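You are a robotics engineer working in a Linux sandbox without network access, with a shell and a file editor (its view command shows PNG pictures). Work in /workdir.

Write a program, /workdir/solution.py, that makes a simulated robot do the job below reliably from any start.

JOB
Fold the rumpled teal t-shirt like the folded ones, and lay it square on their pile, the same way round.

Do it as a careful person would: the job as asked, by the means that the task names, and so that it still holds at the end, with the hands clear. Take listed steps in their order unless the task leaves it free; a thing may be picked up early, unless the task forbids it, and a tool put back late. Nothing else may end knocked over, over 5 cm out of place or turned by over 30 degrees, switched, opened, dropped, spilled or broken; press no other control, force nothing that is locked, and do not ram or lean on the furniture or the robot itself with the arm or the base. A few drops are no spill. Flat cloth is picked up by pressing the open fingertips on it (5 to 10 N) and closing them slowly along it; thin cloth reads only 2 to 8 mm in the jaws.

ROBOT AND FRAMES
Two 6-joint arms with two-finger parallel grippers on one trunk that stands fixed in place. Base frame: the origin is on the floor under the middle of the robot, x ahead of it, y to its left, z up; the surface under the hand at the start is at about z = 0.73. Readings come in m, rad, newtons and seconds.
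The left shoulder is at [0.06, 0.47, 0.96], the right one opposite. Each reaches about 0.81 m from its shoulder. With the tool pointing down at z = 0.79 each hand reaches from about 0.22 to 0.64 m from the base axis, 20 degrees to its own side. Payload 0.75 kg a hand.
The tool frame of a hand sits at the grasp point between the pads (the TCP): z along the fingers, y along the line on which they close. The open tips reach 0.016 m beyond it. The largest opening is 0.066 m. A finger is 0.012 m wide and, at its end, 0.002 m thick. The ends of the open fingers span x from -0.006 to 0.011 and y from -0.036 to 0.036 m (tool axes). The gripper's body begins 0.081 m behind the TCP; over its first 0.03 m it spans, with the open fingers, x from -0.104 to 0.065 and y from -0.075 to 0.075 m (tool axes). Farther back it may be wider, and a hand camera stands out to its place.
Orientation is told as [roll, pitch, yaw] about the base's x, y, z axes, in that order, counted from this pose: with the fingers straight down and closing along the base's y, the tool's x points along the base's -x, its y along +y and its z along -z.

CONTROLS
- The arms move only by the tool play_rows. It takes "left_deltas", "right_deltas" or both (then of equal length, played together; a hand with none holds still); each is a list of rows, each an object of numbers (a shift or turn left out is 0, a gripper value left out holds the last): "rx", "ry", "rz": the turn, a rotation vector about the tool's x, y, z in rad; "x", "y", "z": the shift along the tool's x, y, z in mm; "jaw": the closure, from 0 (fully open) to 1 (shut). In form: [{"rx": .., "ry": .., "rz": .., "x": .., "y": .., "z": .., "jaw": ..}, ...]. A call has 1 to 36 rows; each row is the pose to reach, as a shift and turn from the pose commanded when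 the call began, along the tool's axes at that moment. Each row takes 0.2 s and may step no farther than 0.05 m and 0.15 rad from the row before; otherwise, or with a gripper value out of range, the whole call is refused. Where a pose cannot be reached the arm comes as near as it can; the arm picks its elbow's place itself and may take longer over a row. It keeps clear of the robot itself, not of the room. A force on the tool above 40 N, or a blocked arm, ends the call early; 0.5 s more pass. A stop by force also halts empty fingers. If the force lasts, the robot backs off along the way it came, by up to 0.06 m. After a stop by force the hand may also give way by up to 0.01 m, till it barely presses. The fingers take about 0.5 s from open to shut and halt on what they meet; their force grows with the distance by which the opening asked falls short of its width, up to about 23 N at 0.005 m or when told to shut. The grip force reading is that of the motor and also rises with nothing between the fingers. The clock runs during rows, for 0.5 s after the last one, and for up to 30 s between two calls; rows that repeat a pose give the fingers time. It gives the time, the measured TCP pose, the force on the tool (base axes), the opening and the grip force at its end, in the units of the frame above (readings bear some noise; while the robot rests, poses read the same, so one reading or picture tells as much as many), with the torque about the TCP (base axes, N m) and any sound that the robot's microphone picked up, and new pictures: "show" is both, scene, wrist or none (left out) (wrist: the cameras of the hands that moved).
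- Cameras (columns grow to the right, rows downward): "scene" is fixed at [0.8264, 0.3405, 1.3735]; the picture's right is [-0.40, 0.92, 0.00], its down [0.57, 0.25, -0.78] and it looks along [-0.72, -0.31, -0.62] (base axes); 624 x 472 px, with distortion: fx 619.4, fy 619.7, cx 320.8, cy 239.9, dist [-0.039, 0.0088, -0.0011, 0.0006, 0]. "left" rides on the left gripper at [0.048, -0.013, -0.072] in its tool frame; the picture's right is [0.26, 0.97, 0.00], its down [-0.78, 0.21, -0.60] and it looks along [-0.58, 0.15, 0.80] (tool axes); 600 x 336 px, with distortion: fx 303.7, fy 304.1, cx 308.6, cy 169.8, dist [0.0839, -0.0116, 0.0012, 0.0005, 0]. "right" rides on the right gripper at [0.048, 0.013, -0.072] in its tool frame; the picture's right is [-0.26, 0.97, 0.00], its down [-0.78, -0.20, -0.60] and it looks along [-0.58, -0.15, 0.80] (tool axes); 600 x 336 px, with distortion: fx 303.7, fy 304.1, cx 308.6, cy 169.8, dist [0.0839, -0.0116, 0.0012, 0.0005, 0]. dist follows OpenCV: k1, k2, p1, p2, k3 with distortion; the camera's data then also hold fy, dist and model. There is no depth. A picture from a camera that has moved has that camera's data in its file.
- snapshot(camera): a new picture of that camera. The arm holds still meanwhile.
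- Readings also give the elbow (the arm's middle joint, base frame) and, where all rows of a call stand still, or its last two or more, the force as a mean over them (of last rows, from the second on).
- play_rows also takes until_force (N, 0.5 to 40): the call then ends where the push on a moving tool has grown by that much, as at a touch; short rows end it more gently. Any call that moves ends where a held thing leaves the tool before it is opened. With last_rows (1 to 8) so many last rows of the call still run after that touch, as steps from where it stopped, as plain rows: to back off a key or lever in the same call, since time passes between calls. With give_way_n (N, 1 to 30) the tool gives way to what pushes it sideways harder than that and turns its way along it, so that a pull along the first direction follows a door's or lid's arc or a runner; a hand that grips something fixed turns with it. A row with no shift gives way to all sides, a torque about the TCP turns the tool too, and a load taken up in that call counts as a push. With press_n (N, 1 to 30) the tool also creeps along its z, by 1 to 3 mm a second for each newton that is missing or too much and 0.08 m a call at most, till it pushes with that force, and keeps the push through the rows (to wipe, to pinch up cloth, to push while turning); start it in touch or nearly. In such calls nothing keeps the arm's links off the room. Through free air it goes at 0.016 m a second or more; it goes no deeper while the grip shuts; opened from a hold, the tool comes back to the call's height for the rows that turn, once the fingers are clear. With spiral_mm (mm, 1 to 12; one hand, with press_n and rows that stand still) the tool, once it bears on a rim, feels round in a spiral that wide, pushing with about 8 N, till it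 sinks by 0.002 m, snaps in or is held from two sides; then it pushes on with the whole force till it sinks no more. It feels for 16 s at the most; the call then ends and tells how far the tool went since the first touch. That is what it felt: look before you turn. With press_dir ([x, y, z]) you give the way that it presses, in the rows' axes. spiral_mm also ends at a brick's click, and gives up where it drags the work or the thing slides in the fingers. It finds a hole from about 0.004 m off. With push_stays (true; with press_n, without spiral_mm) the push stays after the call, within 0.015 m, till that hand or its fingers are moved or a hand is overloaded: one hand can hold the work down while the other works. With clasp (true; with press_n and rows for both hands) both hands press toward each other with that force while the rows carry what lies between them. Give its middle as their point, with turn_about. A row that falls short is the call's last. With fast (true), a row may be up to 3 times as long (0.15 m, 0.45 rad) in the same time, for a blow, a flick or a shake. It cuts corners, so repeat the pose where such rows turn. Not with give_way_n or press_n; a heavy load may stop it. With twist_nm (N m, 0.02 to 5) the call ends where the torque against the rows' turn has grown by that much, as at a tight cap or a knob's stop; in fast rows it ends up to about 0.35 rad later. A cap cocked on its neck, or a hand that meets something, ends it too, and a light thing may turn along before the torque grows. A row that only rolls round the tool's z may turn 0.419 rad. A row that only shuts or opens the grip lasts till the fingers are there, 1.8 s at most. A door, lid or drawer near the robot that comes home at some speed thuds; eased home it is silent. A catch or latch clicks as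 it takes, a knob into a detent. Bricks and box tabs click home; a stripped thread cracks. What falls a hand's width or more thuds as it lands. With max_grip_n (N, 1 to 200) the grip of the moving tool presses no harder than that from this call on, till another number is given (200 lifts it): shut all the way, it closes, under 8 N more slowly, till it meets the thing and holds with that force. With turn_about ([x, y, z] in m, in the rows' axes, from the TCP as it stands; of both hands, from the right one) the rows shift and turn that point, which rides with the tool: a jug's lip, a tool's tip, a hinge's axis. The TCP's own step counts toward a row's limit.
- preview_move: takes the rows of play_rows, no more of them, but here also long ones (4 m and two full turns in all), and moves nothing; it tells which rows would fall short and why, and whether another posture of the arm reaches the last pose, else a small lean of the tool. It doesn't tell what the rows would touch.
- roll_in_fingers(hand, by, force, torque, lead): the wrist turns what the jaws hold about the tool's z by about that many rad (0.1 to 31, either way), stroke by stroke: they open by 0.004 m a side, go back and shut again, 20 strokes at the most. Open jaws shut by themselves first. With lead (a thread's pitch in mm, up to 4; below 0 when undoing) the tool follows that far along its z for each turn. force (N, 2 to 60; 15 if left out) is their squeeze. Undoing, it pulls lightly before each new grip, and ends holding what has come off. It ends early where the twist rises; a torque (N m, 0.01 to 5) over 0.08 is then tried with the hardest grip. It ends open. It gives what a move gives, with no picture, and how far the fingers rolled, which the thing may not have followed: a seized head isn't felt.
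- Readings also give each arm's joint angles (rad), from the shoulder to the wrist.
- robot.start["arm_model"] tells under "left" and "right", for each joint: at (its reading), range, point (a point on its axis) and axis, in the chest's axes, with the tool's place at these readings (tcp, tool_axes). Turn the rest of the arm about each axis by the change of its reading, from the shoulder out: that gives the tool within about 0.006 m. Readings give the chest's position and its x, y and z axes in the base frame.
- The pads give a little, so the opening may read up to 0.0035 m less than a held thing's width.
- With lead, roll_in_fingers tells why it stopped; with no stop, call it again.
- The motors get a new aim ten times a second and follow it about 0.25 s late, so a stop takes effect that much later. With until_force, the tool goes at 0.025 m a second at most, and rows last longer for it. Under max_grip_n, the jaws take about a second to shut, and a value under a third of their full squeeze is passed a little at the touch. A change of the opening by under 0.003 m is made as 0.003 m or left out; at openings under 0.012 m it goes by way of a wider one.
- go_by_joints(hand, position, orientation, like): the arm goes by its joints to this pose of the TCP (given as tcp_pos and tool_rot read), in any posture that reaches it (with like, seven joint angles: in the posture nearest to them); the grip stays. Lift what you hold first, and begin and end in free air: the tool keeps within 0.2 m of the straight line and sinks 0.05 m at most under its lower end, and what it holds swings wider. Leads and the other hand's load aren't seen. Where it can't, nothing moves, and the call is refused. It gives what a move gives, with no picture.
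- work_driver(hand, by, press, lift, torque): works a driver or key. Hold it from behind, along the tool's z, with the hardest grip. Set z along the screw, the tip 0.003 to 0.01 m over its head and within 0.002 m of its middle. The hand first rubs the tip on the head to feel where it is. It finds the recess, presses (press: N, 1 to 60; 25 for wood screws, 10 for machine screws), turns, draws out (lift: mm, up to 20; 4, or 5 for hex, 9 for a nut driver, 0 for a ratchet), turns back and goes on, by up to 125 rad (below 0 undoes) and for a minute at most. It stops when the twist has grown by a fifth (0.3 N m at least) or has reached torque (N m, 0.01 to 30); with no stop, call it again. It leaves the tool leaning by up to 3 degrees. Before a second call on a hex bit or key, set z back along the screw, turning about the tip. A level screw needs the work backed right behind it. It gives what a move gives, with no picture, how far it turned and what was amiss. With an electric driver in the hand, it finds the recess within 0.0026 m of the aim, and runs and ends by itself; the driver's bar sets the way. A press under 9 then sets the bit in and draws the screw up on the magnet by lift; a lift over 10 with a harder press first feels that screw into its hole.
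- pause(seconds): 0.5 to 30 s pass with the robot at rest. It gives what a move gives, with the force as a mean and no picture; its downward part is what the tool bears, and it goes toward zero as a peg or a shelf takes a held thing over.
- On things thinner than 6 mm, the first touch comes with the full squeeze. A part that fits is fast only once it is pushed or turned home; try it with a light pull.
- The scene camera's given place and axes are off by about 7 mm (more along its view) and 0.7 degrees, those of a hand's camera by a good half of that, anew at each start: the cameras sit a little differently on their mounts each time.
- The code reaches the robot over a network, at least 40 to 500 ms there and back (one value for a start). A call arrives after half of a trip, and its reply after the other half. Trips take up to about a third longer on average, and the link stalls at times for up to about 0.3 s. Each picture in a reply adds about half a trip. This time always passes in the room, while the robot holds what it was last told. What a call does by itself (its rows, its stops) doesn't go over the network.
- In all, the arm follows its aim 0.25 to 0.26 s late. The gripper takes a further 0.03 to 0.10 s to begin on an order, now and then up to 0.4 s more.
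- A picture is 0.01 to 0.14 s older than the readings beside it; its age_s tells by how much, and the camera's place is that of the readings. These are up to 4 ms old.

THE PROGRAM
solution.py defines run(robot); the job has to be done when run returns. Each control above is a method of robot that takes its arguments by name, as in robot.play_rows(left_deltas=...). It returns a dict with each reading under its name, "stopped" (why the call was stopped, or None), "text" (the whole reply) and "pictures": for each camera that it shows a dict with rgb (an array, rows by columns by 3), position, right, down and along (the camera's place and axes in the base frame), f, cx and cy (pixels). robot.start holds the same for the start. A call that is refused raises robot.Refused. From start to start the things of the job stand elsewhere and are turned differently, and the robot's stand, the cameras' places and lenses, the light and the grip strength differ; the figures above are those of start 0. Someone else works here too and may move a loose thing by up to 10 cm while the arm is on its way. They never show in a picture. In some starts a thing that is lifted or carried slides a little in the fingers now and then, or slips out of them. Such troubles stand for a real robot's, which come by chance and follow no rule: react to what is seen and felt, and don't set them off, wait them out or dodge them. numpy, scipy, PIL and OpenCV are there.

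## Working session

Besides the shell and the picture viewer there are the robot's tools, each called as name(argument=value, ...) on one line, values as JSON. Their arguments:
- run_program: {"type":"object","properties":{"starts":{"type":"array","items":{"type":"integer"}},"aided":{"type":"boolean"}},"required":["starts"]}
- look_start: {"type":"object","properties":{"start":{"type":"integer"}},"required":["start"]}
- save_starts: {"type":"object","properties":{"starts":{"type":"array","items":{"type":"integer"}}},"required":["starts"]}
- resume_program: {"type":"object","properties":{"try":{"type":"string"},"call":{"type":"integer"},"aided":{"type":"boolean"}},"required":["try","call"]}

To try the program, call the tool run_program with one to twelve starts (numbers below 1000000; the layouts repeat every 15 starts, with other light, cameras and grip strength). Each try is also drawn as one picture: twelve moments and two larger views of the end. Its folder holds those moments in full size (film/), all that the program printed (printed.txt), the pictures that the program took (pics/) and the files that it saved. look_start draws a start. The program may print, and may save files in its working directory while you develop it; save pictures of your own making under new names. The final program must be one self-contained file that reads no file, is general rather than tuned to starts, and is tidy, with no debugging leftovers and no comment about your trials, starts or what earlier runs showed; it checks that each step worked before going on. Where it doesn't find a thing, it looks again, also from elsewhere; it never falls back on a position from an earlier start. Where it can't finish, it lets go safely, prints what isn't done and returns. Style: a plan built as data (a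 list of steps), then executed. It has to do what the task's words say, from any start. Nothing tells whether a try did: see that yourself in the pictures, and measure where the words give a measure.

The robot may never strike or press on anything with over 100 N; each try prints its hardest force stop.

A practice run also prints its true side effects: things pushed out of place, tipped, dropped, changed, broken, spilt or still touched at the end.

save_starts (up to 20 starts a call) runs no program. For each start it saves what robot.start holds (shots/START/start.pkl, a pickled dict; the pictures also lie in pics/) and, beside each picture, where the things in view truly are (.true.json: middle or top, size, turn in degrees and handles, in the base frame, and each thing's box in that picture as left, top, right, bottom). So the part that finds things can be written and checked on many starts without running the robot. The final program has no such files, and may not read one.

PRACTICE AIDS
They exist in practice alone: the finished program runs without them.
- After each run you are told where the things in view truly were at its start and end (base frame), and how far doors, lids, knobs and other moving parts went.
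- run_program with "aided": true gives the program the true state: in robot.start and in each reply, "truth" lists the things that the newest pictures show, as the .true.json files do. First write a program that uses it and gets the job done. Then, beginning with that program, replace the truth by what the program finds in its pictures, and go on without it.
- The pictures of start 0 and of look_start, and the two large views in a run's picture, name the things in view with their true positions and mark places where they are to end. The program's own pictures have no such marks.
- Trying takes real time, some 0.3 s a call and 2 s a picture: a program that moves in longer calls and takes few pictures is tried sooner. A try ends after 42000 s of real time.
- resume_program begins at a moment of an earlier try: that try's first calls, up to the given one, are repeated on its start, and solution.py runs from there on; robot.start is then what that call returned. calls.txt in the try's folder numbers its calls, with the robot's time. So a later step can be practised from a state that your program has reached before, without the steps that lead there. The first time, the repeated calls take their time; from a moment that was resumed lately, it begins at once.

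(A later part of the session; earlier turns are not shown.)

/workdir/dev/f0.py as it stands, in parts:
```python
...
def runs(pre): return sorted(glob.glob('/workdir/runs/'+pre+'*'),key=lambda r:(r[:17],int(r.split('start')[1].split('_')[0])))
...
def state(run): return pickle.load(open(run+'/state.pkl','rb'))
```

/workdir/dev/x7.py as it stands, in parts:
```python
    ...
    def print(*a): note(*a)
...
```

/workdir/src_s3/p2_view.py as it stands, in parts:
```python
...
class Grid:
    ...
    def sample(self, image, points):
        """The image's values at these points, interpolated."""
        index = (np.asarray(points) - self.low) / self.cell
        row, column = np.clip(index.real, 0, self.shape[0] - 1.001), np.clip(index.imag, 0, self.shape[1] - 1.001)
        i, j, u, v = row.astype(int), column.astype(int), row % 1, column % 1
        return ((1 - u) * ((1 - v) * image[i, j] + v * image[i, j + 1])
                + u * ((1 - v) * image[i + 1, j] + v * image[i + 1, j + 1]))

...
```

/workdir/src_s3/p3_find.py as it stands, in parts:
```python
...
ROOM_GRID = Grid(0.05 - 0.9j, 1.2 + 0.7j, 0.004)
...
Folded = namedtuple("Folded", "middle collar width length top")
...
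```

View /workdir/viz/a.png

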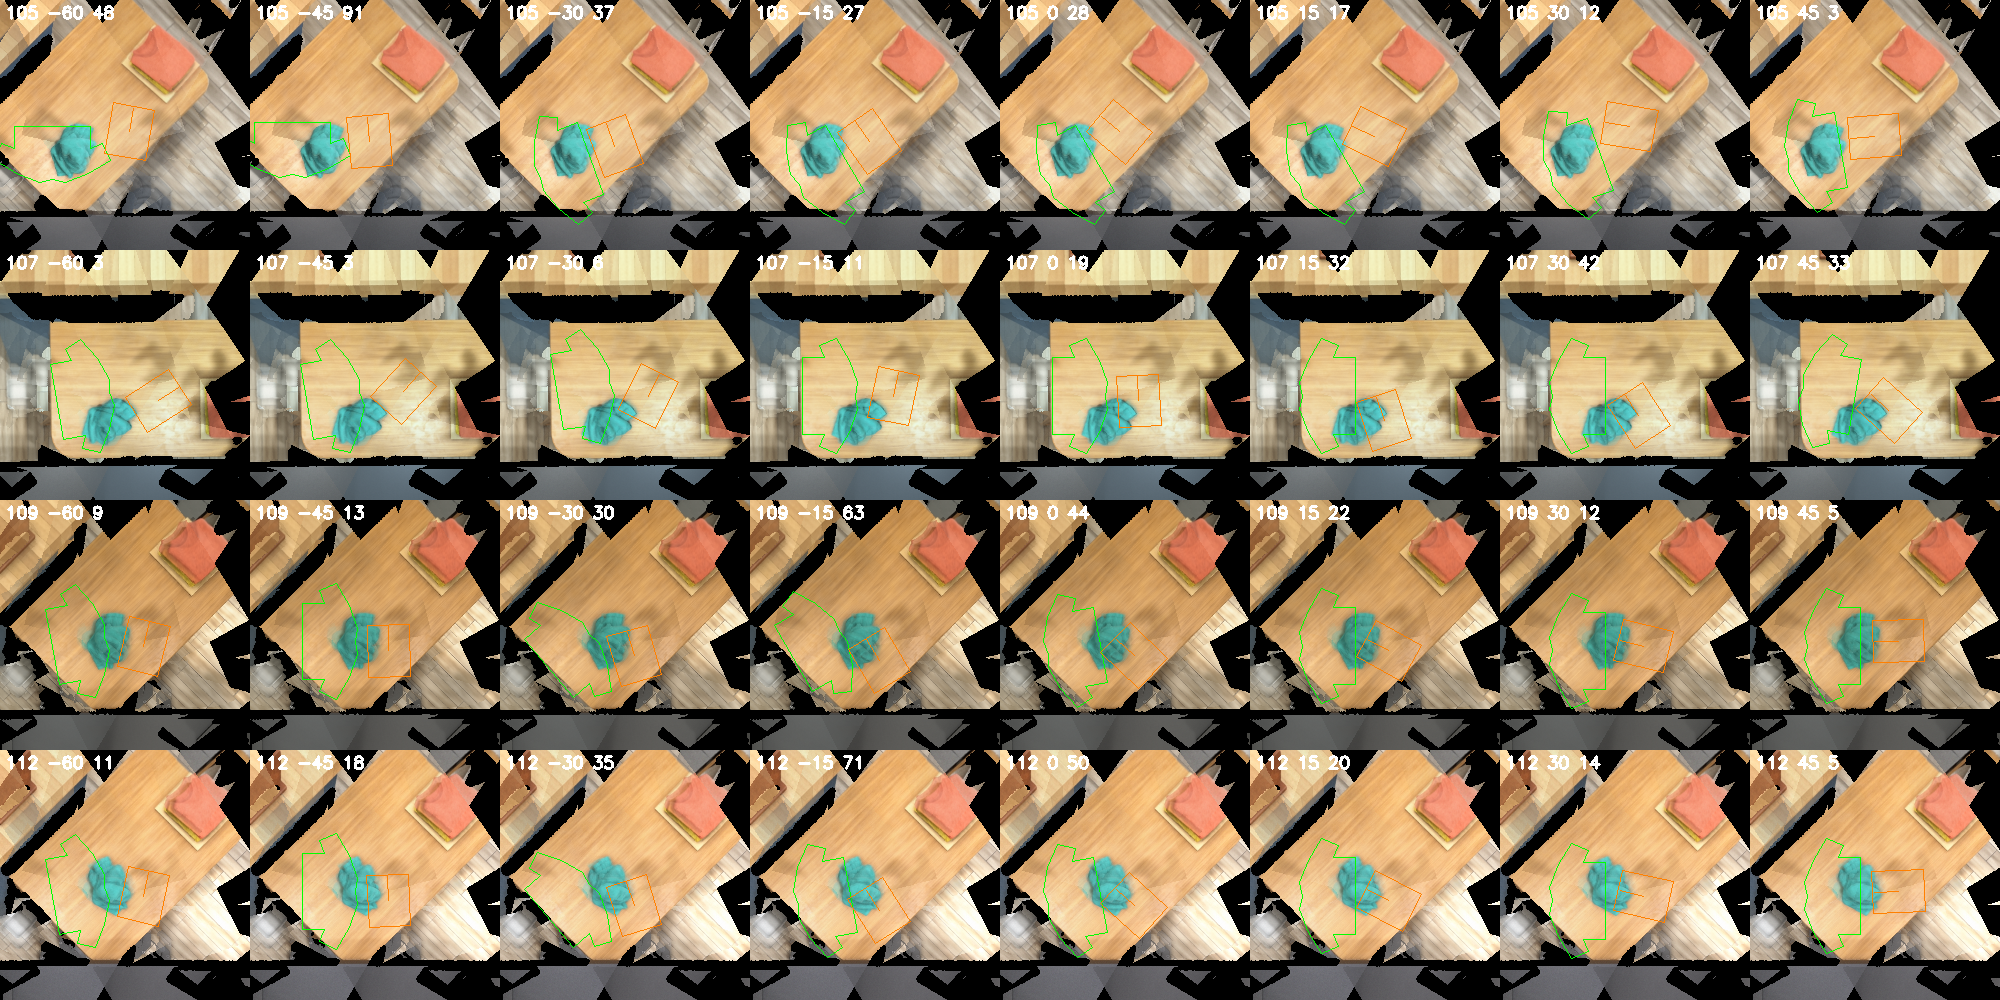

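```bash
cd /workdir; cat dev/sub.py; cat dev/dry.py; cat dev/h2.py; cat dev/x9.py; cat dev/y.py
```

```text
def sub(path, pairs):
    s=open('/workdir/src/'+path).read()
    for a,b in pairs:
        assert s.count(a)==1,(path,a,s.count(a))
        s=s.replace(a,b)
    open('/workdir/src/'+path,'w').write(s)
# dry run of solution.py against an ideal arm; pictures are stale
import sys,pickle,os,numpy as np
from scipy.spatial.transform import Rotation as Rot
class Fake:
    Refused=Exception
    def __init__(s,g,start):
        s.g=g; s.start=start; s.arms={n:g['Arm'](n,k) for n,k in (('left',1),('right',-1))}
        for a in s.arms.values(): a.take_reading(start)
        s.p={n:a.read for n,a in s.arms.items()}; s.t=0; s.w={n:0.066 for n in s.arms}; s.bad=0; s.quiet=False
    def go_by_joints(s,hand,position,orientation,like):
        s.p[hand]=(np.array(position),Rot.from_euler('xyz',orientation).as_matrix()@s.g['FINGERS_DOWN']); return s.play_rows()
    def play_rows(s,**k):
        g=s.g; n=0
        for h,a in s.arms.items():
            rows=k.get(h+'_deltas')
            if not rows: continue
            assert len(rows)<=36
            p0,R0=s.p[h]; last=s.p[h]; ql=a.solve(*last)[0]
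            for i,r in enumerate(rows):
                p=p0+R0@np.array([r[x] for x in 'xyz'])/1000; R=R0@g['turn']([r['r'+x] for x in 'xyz']); lim=3 if k.get('fast') else 1
                if np.linalg.norm(p-last[0])>0.05*lim or Rot.from_matrix(last[1].T@R).magnitude()>0.15*lim: print('   REFUSED',h,i)
                q,d=a.solve(p,R)
                if d>0.602 or q[1]>1.22 or q[2]>3.1 or abs(q[3])>3.05 or q[4]>2.19 or abs(q[5])>3.05 or abs(q-ql).max()>0.6*lim: print('   BAD row',h,i,p.round(3),q.round(2),round(d,3)); s.bad+=1
                last=(p,R); ql=q; s.w[h]=max(0.066*(1-r['jaw']),0.003)
            s.p[h]=last; n=len(rows)
        s.t+=0.2*n+0.7
        o={k:v for k,v in s.start.items() if k!='arm_model'}; o['time_s']=round(s.t,1); o['stopped']=None
        for h,(p,R) in s.p.items():
            o[h+'_tcp_pos']=list(p); o[h+'_tool_rot']=list(Rot.from_matrix(R@g['FINGERS_DOWN']).as_euler('xyz')); o[h+'_gripper_width']=s.w[h]
            q=s.arms[h].solve(p,R)[0].copy(); q[[0,3,5]]*=-s.arms[h].side; o[h+'_joint angles']=list(np.insert(q,2,0))
        o['pictures']={}
        for h,a in s.arms.items():
            if k.get('show') and h+'_deltas' in k:
                P=dict(s.start['pictures'][h]); M=s.p[h][1]@a.read.axes.T
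                P['position']=s.p[h][0]+M@(P['position']-a.read.position)
                for x in ('right','down','along'): P[x]=M@P[x]
                o['pictures'][h]=P
        return o
if __name__=='__main__':
    os.chdir('/tmp'); g={}; exec(open('/workdir/solution.py').read(),g)
    f=Fake(g,pickle.load(open('/workdir/shots/1/start.pkl','rb'))); job=g['Job'](f)
    v=job.views_from(sorted(g['SURVEY']+g['OVERVIEWS'],key=lambda n:job.arms[0].solve(*g['posture'](job.arms[0],*n))[0][5])); print(f.t)
    for a in job.arms: g['mask_fingers'](a,v)
    job.views_from(g['OVERVIEWS'][-1:])
    for near in (0.4-0.55j,0.45-0.31j,0.79-0.36j):
        for v in job.close_views(near+0.14*np.exp(0.25j*np.pi*np.arange(8)),0.78,3): print(job.arms[1].goal.position)
    print(f.t)
# slides of the board: fingertip in the board's frame before and after
exec(open('/workdir/dev/f0.py').read())
D=[]
for r in sorted(glob.glob('/workdir/runs/0[12]*')):
    if not os.path.exists(r+'/log.pkl') or not os.path.exists(r+'/trace.txt'): continue
    txt=open(r+'/trace.txt').read()
    if not any(k in txt for k in ('draw_pile n','return_pile n','slide')): continue
    log,arms,views=load(r)
    def board(i,step):
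        while 0<=i<len(log):
            t=[t for t in log[i].get('truth',[]) if t['name']=='linen board']
            if t and log[i].get('pictures'): return complex(*t[0]['centre'][:2]),1j*np.exp(1j*np.radians(t[0]['yaw']))
            i+=step
    for i,o in enumerate(log):
        if o['tag'] not in ('draw_pile','return_pile') or i+1>=len(log): continue
        for a in arms:
            g,g0,g1=(x.get('goal',{}).get(a.name) for x in (o,log[i-1],log[i+1]))
            if g is None or g0 is None or g[0][2]>0.77 or g0[0][2]>0.77 or np.linalg.norm((g[0]-g0[0])[:2])<0.025: continue
            tips=[]
            for x in (log[i-1],o):
                a.take_reading(x); p=a.pose(); e=np.array([(-0.006,0,0.016),(0.011,0,0.016)])@p.axes.T+p.position; tips.append(e[e[:,2].argmin()])
            b0,b1=board(i-1,-1),board(i+2,1)
            if not b1: continue
            l0,l1=(flat(tips[0])-b0[0])/b0[1],(flat(tips[1])-b1[0])/b1[1]
            print(r[-12:],i,o['tag'][:4],'tip',np.round(l0,3),np.round(l1,3),'z',np.round([t[2] for t in tips],3),'way',np.round((flat(tips[1])-flat(tips[0]))/b0[1],3),'board',np.round((b1[0]-b0[0])/b0[1],3),'%.1f'%np.degrees(np.angle(b1[1]/b0[1])),'lean',np.round(flat(p.axes[:,2])/b0[1],2),'x',np.round(flat(p.axes[:,0])/b0[1],2))
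            D.append((o['tag'],l0,l1,(flat(tips[1])-b0[0])/b0[1],(b1[0]-b0[0])/b0[1],np.angle(b1[1]/b0[1])))
pickle.dump(D,open('/tmp/slides.pkl','wb'))
def run(robot):
    robot = Logged(robot); instrument(robot); job = Job(robot); inner = robot.play_rows
    def play(**k):
        if robot.tag in SCENE: k['show'] = 'both' if k.get('show') else 'scene'
        return inner(**k)
    robot.play_rows = play
    try: script(job, robot)
    except Exception: note(traceback.format_exc()[-700:])
    finally: save(job, robot); note(teal_truth(robot), rigid(robot))
    plain_print(open('notes.txt').read()[-2500:])
SCENE = ('stack', 'tuck')
def script(job, robot):
    job.pile_moved = True; job.look(); job.measure_pile(0.395-0.152j)
    note('ready', job.is_ready_to_stack())
    job.stack(); job.look(); note('loose', job.loose_side())
    job.tuck(); job.look(); note('stacked', job.is_stacked())
    if job.package: note(np.round((corners_of(job.package) - corners_of(job.pile._replace(width=job.width, length=job.length))) / job.pile.collar, 3))
```

```bash
cd /workdir; cat src/p2_view.py
```

```text
# ---------------------------------------------------------------- pictures

def blur(image, sigma):
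    return cv2.GaussianBlur(np.asarray(image, np.float32), (0, 0), sigma)


def morph(mask, operation, radius):
    disc = cv2.getStructuringElement(cv2.MORPH_ELLIPSE, (2 * radius + 1,) * 2)
    return cv2.morphologyEx(mask.astype(np.uint8), operation, disc) > 0


def outline_of(mask):
    """The pixels round the largest patch of a mask, or None."""
    contours = cv2.findContours(mask.astype(np.uint8), cv2.RETR_EXTERNAL, cv2.CHAIN_APPROX_NONE)[0]
    return max(contours, key=cv2.contourArea) if contours else None


def filled(contour, shape):
    mask = np.zeros(shape, np.uint8)
    return mask > 0 if contour is None else cv2.drawContours(mask, [contour], 0, 1, -1) > 0


class Grid:
    """A regular grid over a horizontal plane: rows run along x, columns along y."""

    def __init__(self, low, high, cell):
        self.low, self.cell = low, cell
        self.points = np.arange(low.real, high.real, cell)[:, None] + 1j * np.arange(low.imag, high.imag, cell)
        self.shape = self.points.shape

    def place_of(self, contour):
        return self.low + self.cell * (contour[:, 0, 1] + 1j * contour[:, 0, 0])

    def sample(self, image, points):
        """The image's values at these points, interpolated."""
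        index = (np.asarray(points) - self.low) / self.cell
        row, column = np.clip(index.real, 0, self.shape[0] - 1.001), np.clip(index.imag, 0, self.shape[1] - 1.001)
        i, j, u, v = row.astype(int), column.astype(int), row % 1, column % 1
        return ((1 - u) * ((1 - v) * image[i, j] + v * image[i, j + 1])
                + u * ((1 - v) * image[i + 1, j] + v * image[i + 1, j + 1]))

    def depth(self, mask):
        """How far each cell lies inside the mask; negative outside."""
        inner, outer = (cv2.distanceTransform(part.astype(np.uint8), cv2.DIST_L2, 5) for part in (mask, ~mask))
        return self.cell * np.where(mask, inner - 0.5, 0.5 - outer)


class View:
    """A hand camera's picture, the kinds of surface in it, and the camera's true place."""

    def __init__(self, arm, picture):
        self.arm, self.rgb = arm, picture["rgb"]
        self.lens = np.array([[picture["f"], 0, picture["cx"]], [0, picture["fy"], picture["cy"]], [0, 0, 1]])
        self.distortion = np.asarray(picture["dist"], float)
        self.read = Pose(np.asarray(picture["position"], float),
                         np.stack([picture["right"], picture["down"], picture["along"]], 1))
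        self.mount = Pose(arm.read.axes.T @ (self.read.position - arm.read.position), arm.read.axes.T @ self.read.axes)
        self.slope = arm.error_slope(arm.angles, self.read.position)
        self.twist = self.slope @ arm.errors
        red, green, blue = np.moveaxis(blur(self.rgb, 0.8) + 4, -1, 0)
        redness, blueness = np.log(red / green), np.log(blue / green)
        self.blueness = blueness
        self.shade = np.log(self.rgb.sum(-1, dtype=np.float32) + 10)
        self.teal = (redness < -0.22) & (blueness < 0.3 * -redness) & (green > 45)
        self.light = (red + green + blue) / np.percentile(red + green + blue, 85)
        self.hidden = morph(morph(~self.teal & (self.light < 0.42), cv2.MORPH_OPEN, 3), cv2.MORPH_DILATE, 4)
        if arm.fingers is not None and arm.width > JAW_SPAN - 0.004:
            self.hidden |= arm.fingers
        self.wood = (blueness < -0.24) & (blueness > -0.8) & (np.abs(redness + 0.6 * blueness) < 0.13)
        self.yellow = (blueness < -0.15) & (redness > -0.22) & (redness < 0.02 - 0.15 * blueness)
        self.orange = (redness > 0.33) & (redness > -1.3 * blueness) & (blueness < -0.05)

    def camera(self):
        return Pose(self.read.position + self.twist[:3], turn(self.twist[3:]) @ self.read.axes)

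    def pixels_of(self, ray):
        x, y = (ray[..., k] / np.maximum(ray[..., 2], 1e-3) for k in (0, 1))
        k1, k2, p1, p2, k3 = self.distortion
        r = np.minimum(x * x + y * y, 2.5)
        gain = 1 + r * (k1 + r * (k2 + r * k3))
        bent = np.stack([x * gain + 2 * p1 * x * y + p2 * (r + 2 * x * x),
                         y * gain + 2 * p2 * x * y + p1 * (r + 2 * y * y)], -1)
        return np.where((r < 2.5)[..., None], bent * self.lens.diagonal()[:2] + self.lens[:2, 2], -9).astype(np.float32)

    def chart(self, grid, z, *images):
        """Where the plane at this height is in sight, then each image as it lies on that plane."""
        pixels = self.pixels_of(self.rays_to(grid.points, z))
        layers = [cv2.remap(np.asarray(image, np.float32), pixels, None, cv2.INTER_LINEAR)
                  for image in (~self.hidden, *images)]
        return [layers[0] > 0.99] + layers[1:]

    def footprint(self, points):
        """The length of table that one pixel covers at these points."""
        origin = self.camera().position
        height = origin[2] - TABLE_Z
        return (np.abs(points - flat(origin)) ** 2 + height ** 2) / (height * self.lens[0, 0])

    def drift(self, points):
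        """How these charted points of the table move as the camera shifts and turns."""
        ray = at(points, TABLE_Z) - self.camera().position
        moves = [axis + 0 * ray for axis in np.eye(3)] + [np.cross(axis, ray) for axis in np.eye(3)]
        return np.stack([move[:, :2] - ray[:, :2] * move[:, 2:] / ray[:, 2:] for move in moves], -1)

    def rays_to(self, points, z=TABLE_Z):
        origin, axes = self.camera()
        return (at(points, z) - origin) @ axes

    def points_of(self, rays):
        origin, axes = self.camera()
        rays = rays @ axes.T
        return flat(origin + rays * (TABLE_Z - origin[2]) / rays[:, 2:])


def mask_fingers(arm, views):
    """The open fingers are what is dark in nearly every picture of a hand's camera."""
    own = [view for view in views if view.arm is arm]
    dark = np.percentile([view.light for view in own], 70, axis=0) < 0.6
    arm.fingers = morph(morph(dark, cv2.MORPH_OPEN, 3), cv2.MORPH_DILATE, 4)
    for view in own:
        view.hidden |= arm.fingers


# ---------------------------------------------------------------- calibration

GRAIN_GRID = Grid(0.14 - 0.6j, 0.955 + 0.455j, 0.002)
PATCH = 24

# Patches of the table in one view: their numbers, the rays to them, and how sharply each is fixed.
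Ties = namedtuple("Ties", "view patches rays weights")


def grain(view):
    """The table's fine texture, charted and of even contrast, and where it is known."""
    bare = morph(morph(view.wood, cv2.MORPH_CLOSE, 2), cv2.MORPH_ERODE, 5)
    seen, shade, bare = view.chart(GRAIN_GRID, TABLE_Z, view.shade, bare)
    known = (seen & (bare > 0.99) & (view.footprint(GRAIN_GRID.points) < 0.005)).astype(np.float32)

    def mean(image, sigma):
        return blur(image * known, sigma) / (blur(known, sigma) + 1e-3)

    detail = mean(shade, 0.8) - mean(shade, 4)
    return np.clip(detail / np.sqrt(mean(detail ** 2, 8) + 1e-6), -2, 2) * known, known


def search_grain(view, pattern, covered):
    """Shift and turn a view on the table to where its grain best fits the pattern."""
    texture, known = grain(view)
    middle = np.argwhere(known).mean(0)
    spectra = [np.fft.rfft2(image) for image in (pattern, covered)]
    fits = []
    for degrees in np.arange(-10.5, 10.6, 1.5):
        warp = cv2.getRotationMatrix2D(tuple(middle[::-1]), degrees, 1)
        match, overlap = (np.roll(np.fft.irfft2(spectrum * np.fft.rfft2(cv2.warpAffine(image, warp, known.shape[::-1])).conj(),
                                                known.shape), (35, 35), (0, 1))[:71, :71]
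                          for spectrum, image in zip(spectra, (texture, known)))
        score = match / np.sqrt(np.abs(overlap) + 1000)
        fits.append((score.max(), np.radians(degrees), np.unravel_index(score.argmax(), score.shape)))
    _, angle, (rows, columns) = max(fits)
    pivot = GRAIN_GRID.low + GRAIN_GRID.cell * complex(*middle)
    shift = (flat(view.camera().position) - pivot) * (np.exp(1j * angle) - 1)
    view.twist = view.twist + np.r_[at(shift + GRAIN_GRID.cell * complex(rows - 35, columns - 35), 0.0), angle * UP]


def tie_grain(view, pattern, covered, scales):
    """Settle a view on the pattern, coarse to fine; None where the two do not agree."""
    for scale in scales:
        texture, known = grain(view)
        texture, wanted = blur(texture, scale), blur(pattern, scale)
        shared = morph(known * covered, cv2.MORPH_ERODE, 2)
        if shared.sum() < 2000:
            return None
        gradient = np.stack(np.gradient((texture + wanted) / 2, GRAIN_GRID.cell), -1)[shared]
        slope = np.einsum("ni,nia->na", gradient, view.drift(GRAIN_GRID.points[shared]))
        misfit = (texture - wanted)[shared]
        trust = 1 / (1 + 2 * misfit ** 2)
        damping = np.diag([3e5] * 3 + [3e4] * 3)
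        view.twist = view.twist + 1.5 * np.linalg.solve(slope.T * trust @ slope + damping, slope.T * trust @ misfit)
    if np.corrcoef(texture[shared], wanted[shared])[0, 1] < 0.6:
        return None
    cells = np.argwhere(shared) // PATCH
    patches, index = np.unique(cells[:, 0] * 100 + cells[:, 1], return_inverse=True)
    weights = np.zeros((len(patches), 2, 2))
    np.add.at(weights, index, gradient[:, :, None] * gradient[:, None, :] * trust[:, None, None] / 30)
    middles = GRAIN_GRID.low + GRAIN_GRID.cell * PATCH * (patches // 100 + 1j * (patches % 100) + 0.5 + 0.5j)
    return Ties(view, patches, view.rays_to(middles), weights)


def fit_errors(arms, ties):
    """Find the errors of the arms with which all views put each patch in the same place.

    Returns the views that agree with the result.
    """
    patches, size = np.unique(np.concatenate([tie.patches for tie in ties])), len(ERROR_SIZES)
    prior = np.diag(np.tile(ERROR_SIZES, len(arms)) ** -2.0)
    trust = np.ones(len(ties))
    for _ in range(20):
        errors = np.concatenate([arm.errors for arm in arms])
        terms, total = [], np.zeros((len(patches), 2, 2)) + np.eye(2)
        mean_place, mean_slope = np.zeros((len(patches), 2)), np.zeros((len(patches), 2, len(errors)))
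        for tie, share in zip(ties, trust):
            view, index = tie.view, np.searchsorted(patches, tie.patches)
            view.twist = view.slope @ view.arm.errors
            points = view.points_of(tie.rays)
            place, slope = at(points, 0.0)[:, :2], np.zeros((len(points), 2, len(errors)))
            first = size * arms.index(view.arm)
            slope[..., first:first + size] = view.drift(points) @ view.slope
            weights = share * (tie.weights + 1e4 * np.eye(2))
            total[index] += weights
            mean_place[index] += np.einsum("nij,nj->ni", weights, place)
            mean_slope[index] += weights @ slope
            terms.append((index, place, slope, weights))
        total -= np.eye(2)
        mean_place, mean_slope = np.linalg.solve(total, mean_place[..., None])[..., 0], np.linalg.solve(total, mean_slope)
        normal, pull, misfits = prior.copy(), prior @ errors, []
        for index, place, slope, weights in terms:
            miss, slope = place - mean_place[index], slope - mean_slope[index]
            normal += np.einsum("nia,nib->ab", slope, weights @ slope)
            pull += np.einsum("nia,nij,nj->a", slope, weights, miss)
            misfits.append(np.sqrt(np.mean(miss ** 2)))
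        for arm, part in zip(arms, np.split(errors - np.linalg.solve(normal, pull), len(arms))):
            arm.errors = part
        trust = 1 / (1 + (np.array(misfits) / max(1.5 * np.median(misfits), 0.001)) ** 2) ** 2
    return [tie.view for tie, misfit in zip(ties, misfits) if misfit < 0.004]


def calibrate(arms, views):
    """Set the arms' errors from overlapping views of the table; returns the views that bear them out."""
    areas = {view: grain(view)[1].sum() for view in views}
    views = sorted((view for view in views if areas[view] > 3000), key=areas.get, reverse=True)
    if len(views) < 4:
        return []
    total, count = grain(views[0])
    ties = {views[0]: None}
    for view in views[1:] * 2:
        if view not in ties:
            view.twist = view.slope @ view.arm.errors
            pattern = total / np.sqrt(np.maximum(count * (count + 1) / 2, 1))
            search_grain(view, pattern, (count > 0).astype(np.float32))
            if tie_grain(view, pattern, count > 0, (2, 1.5, 1.2, 1, 0.7, 0.7)):
                ties[view] = grain(view)
                total, count = total + ties[view][0], count + ties[view][1]
    agreeing = list(ties)
    for _ in range(3):
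        charts = {view: grain(view) for view in agreeing}
        total, count = (sum(chart[k] for chart in charts.values()) for k in (0, 1))
        found = []
        for view in views:
            texture, known = charts.get(view, (0, 0))
            found.append(tie_grain(view, (total - texture) / np.maximum(count - known, 1), count > known, (1.2, 0.8, 0.7)))
        found = [tie for tie in found if tie]
        if len(found) < 4:
            return []
        agreeing = fit_errors(arms, found)
        for view in views:
            view.twist = view.slope @ view.arm.errors
        if len(agreeing) < 4:
            return []
    return agreeing
```

```bash
cd /workdir; cp -r src src_s4; python dev/h2.py 2>&1 | tail -30; python - <<'EOF'
exec(open('/workdir/dev/f0.py').read())
for r in runs('011'):
    S=state(r); P=Folded(*S['pile']); print(r[-3:],np.round(P.middle,3),round(np.degrees(np.angle(P.collar))),round(P.width,3),round(P.length,3),'margin',ROOM_GRID.sample(S['table'],P.middle).round(3))
EOF
```

```text
023_start106 50 draw tip (-0.033+0.093j) (-0.033+0.101j) z [0.738 0.738] way (-0.018+0.113j) board (-0.022+0.103j) -2.0 lean (0.16-0.4j) x (-0.97+0.09j)
023_start106 58 draw tip (-0.031+0.096j) (-0.033+0.104j) z [0.737 0.738] way (-0.028+0.119j) board (-0.027+0.11j) 0.0 lean (0.35-0.37j) x (-0.77+0.4j)
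023_start106 84 retu tip (-0.039+0.128j) (-0.007+0.119j) z [0.73  0.729] way (0.028-0.125j) board (0.008-0.115j) 6.0 lean (0.58-0.31j) x (-0.57+0.51j)
023_start106 92 retu tip (-0.043+0.131j) (-0.032+0.119j) z [0.73 0.73] way (0.036-0.108j) board (0.021-0.098j) -2.0 lean (0.13-0.38j) x (-0.97+0.16j)
023_start111 39 draw tip (-0.031+0.089j) (-0.031+0.093j) z [0.739 0.738] way (-0.016+0.123j) board (-0.021+0.117j) -3.0 lean (-0.1-0.41j) x (-0.97-0.16j)
023_start111 47 draw tip (-0.025+0.086j) (-0.024+0.09j) z [0.739 0.739] way (-0.025+0.122j) board (-0.027+0.118j) -1.0 lean (-0.08-0.42j) x (-0.96-0.21j)
023_start111 55 draw tip (-0.025+0.085j) (-0.024+0.09j) z [0.739 0.739] way (-0.021+0.129j) board (-0.022+0.123j) 0.0 lean (0.19-0.39j) x (-0.97+0.03j)
023_start115 39 draw tip (-0.053+0.092j) (-0.054+0.097j) z [0.738 0.738] way (-0.028+0.084j) board (-0.033+0.076j) -4.0 lean (-0.08-0.42j) x (-0.97-0.19j)
023_start115 47 draw tip (-0.046+0.093j) (-0.045+0.096j) z [0.738 0.739] way (-0.039+0.086j) board (-0.042+0.082j) -1.0 lean (-0.11-0.41j) x (-0.98-0.13j)
023_start115 55 draw tip (-0.04+0.095j) (-0.04+0.099j) z [0.738 0.739] way (-0.041+0.092j) board (-0.04+0.09j) 1.0 lean (0.32-0.37j) x (-0.88+0.22j)
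023_start115 81 retu tip (-0.057+0.126j) (-0.005+0.12j) z [0.73  0.729] way (0.053-0.14j) board (0.02-0.132j) 9.0 lean (0.59-0.28j) x (-0.66+0.38j)
023_start115 89 retu tip (-0.078+0.13j) (-0.047+0.117j) z [0.731 0.73 ] way (0.044-0.074j) board (0.025-0.055j) 6.0 lean (-0.13-0.38j) x (-0.97-0.12j)
023_start115 97 retu tip (-0.071+0.13j) (-0.038+0.108j) z [0.73  0.731] way (0.059-0.097j) board (0.033-0.073j) 4.0 lean (-0.12-0.4j) x (-0.97-0.14j)
105 (0.766-0.24j) 50 0.174 0.214 margin 0.099
106 (0.421-0.362j) -2 0.175 0.216 margin 0.108
107 (0.37-0.507j) 3 0.173 0.215 margin 0.055
108 (0.409-0.518j) 0 0.175 0.215 margin 0.108
109 (0.796-0.357j) 46 0.175 0.215 margin 0.102
110 (0.385-0.511j) 2 0.176 0.216 margin 0.103
111 (0.372-0.516j) -1 0.175 0.215 margin 0.106
112 (0.775-0.378j) 48 0.174 0.216 margin 0.097
113 (0.37-0.309j) 2 0.174 0.212 margin 0.109
114 (0.378-0.506j) -2 0.178 0.217 margin 0.108
115 (0.476-0.413j) -3 0.175 0.213 margin 0.105
116 (0.437-0.319j) -2 0.173 0.214 margin 0.103
```

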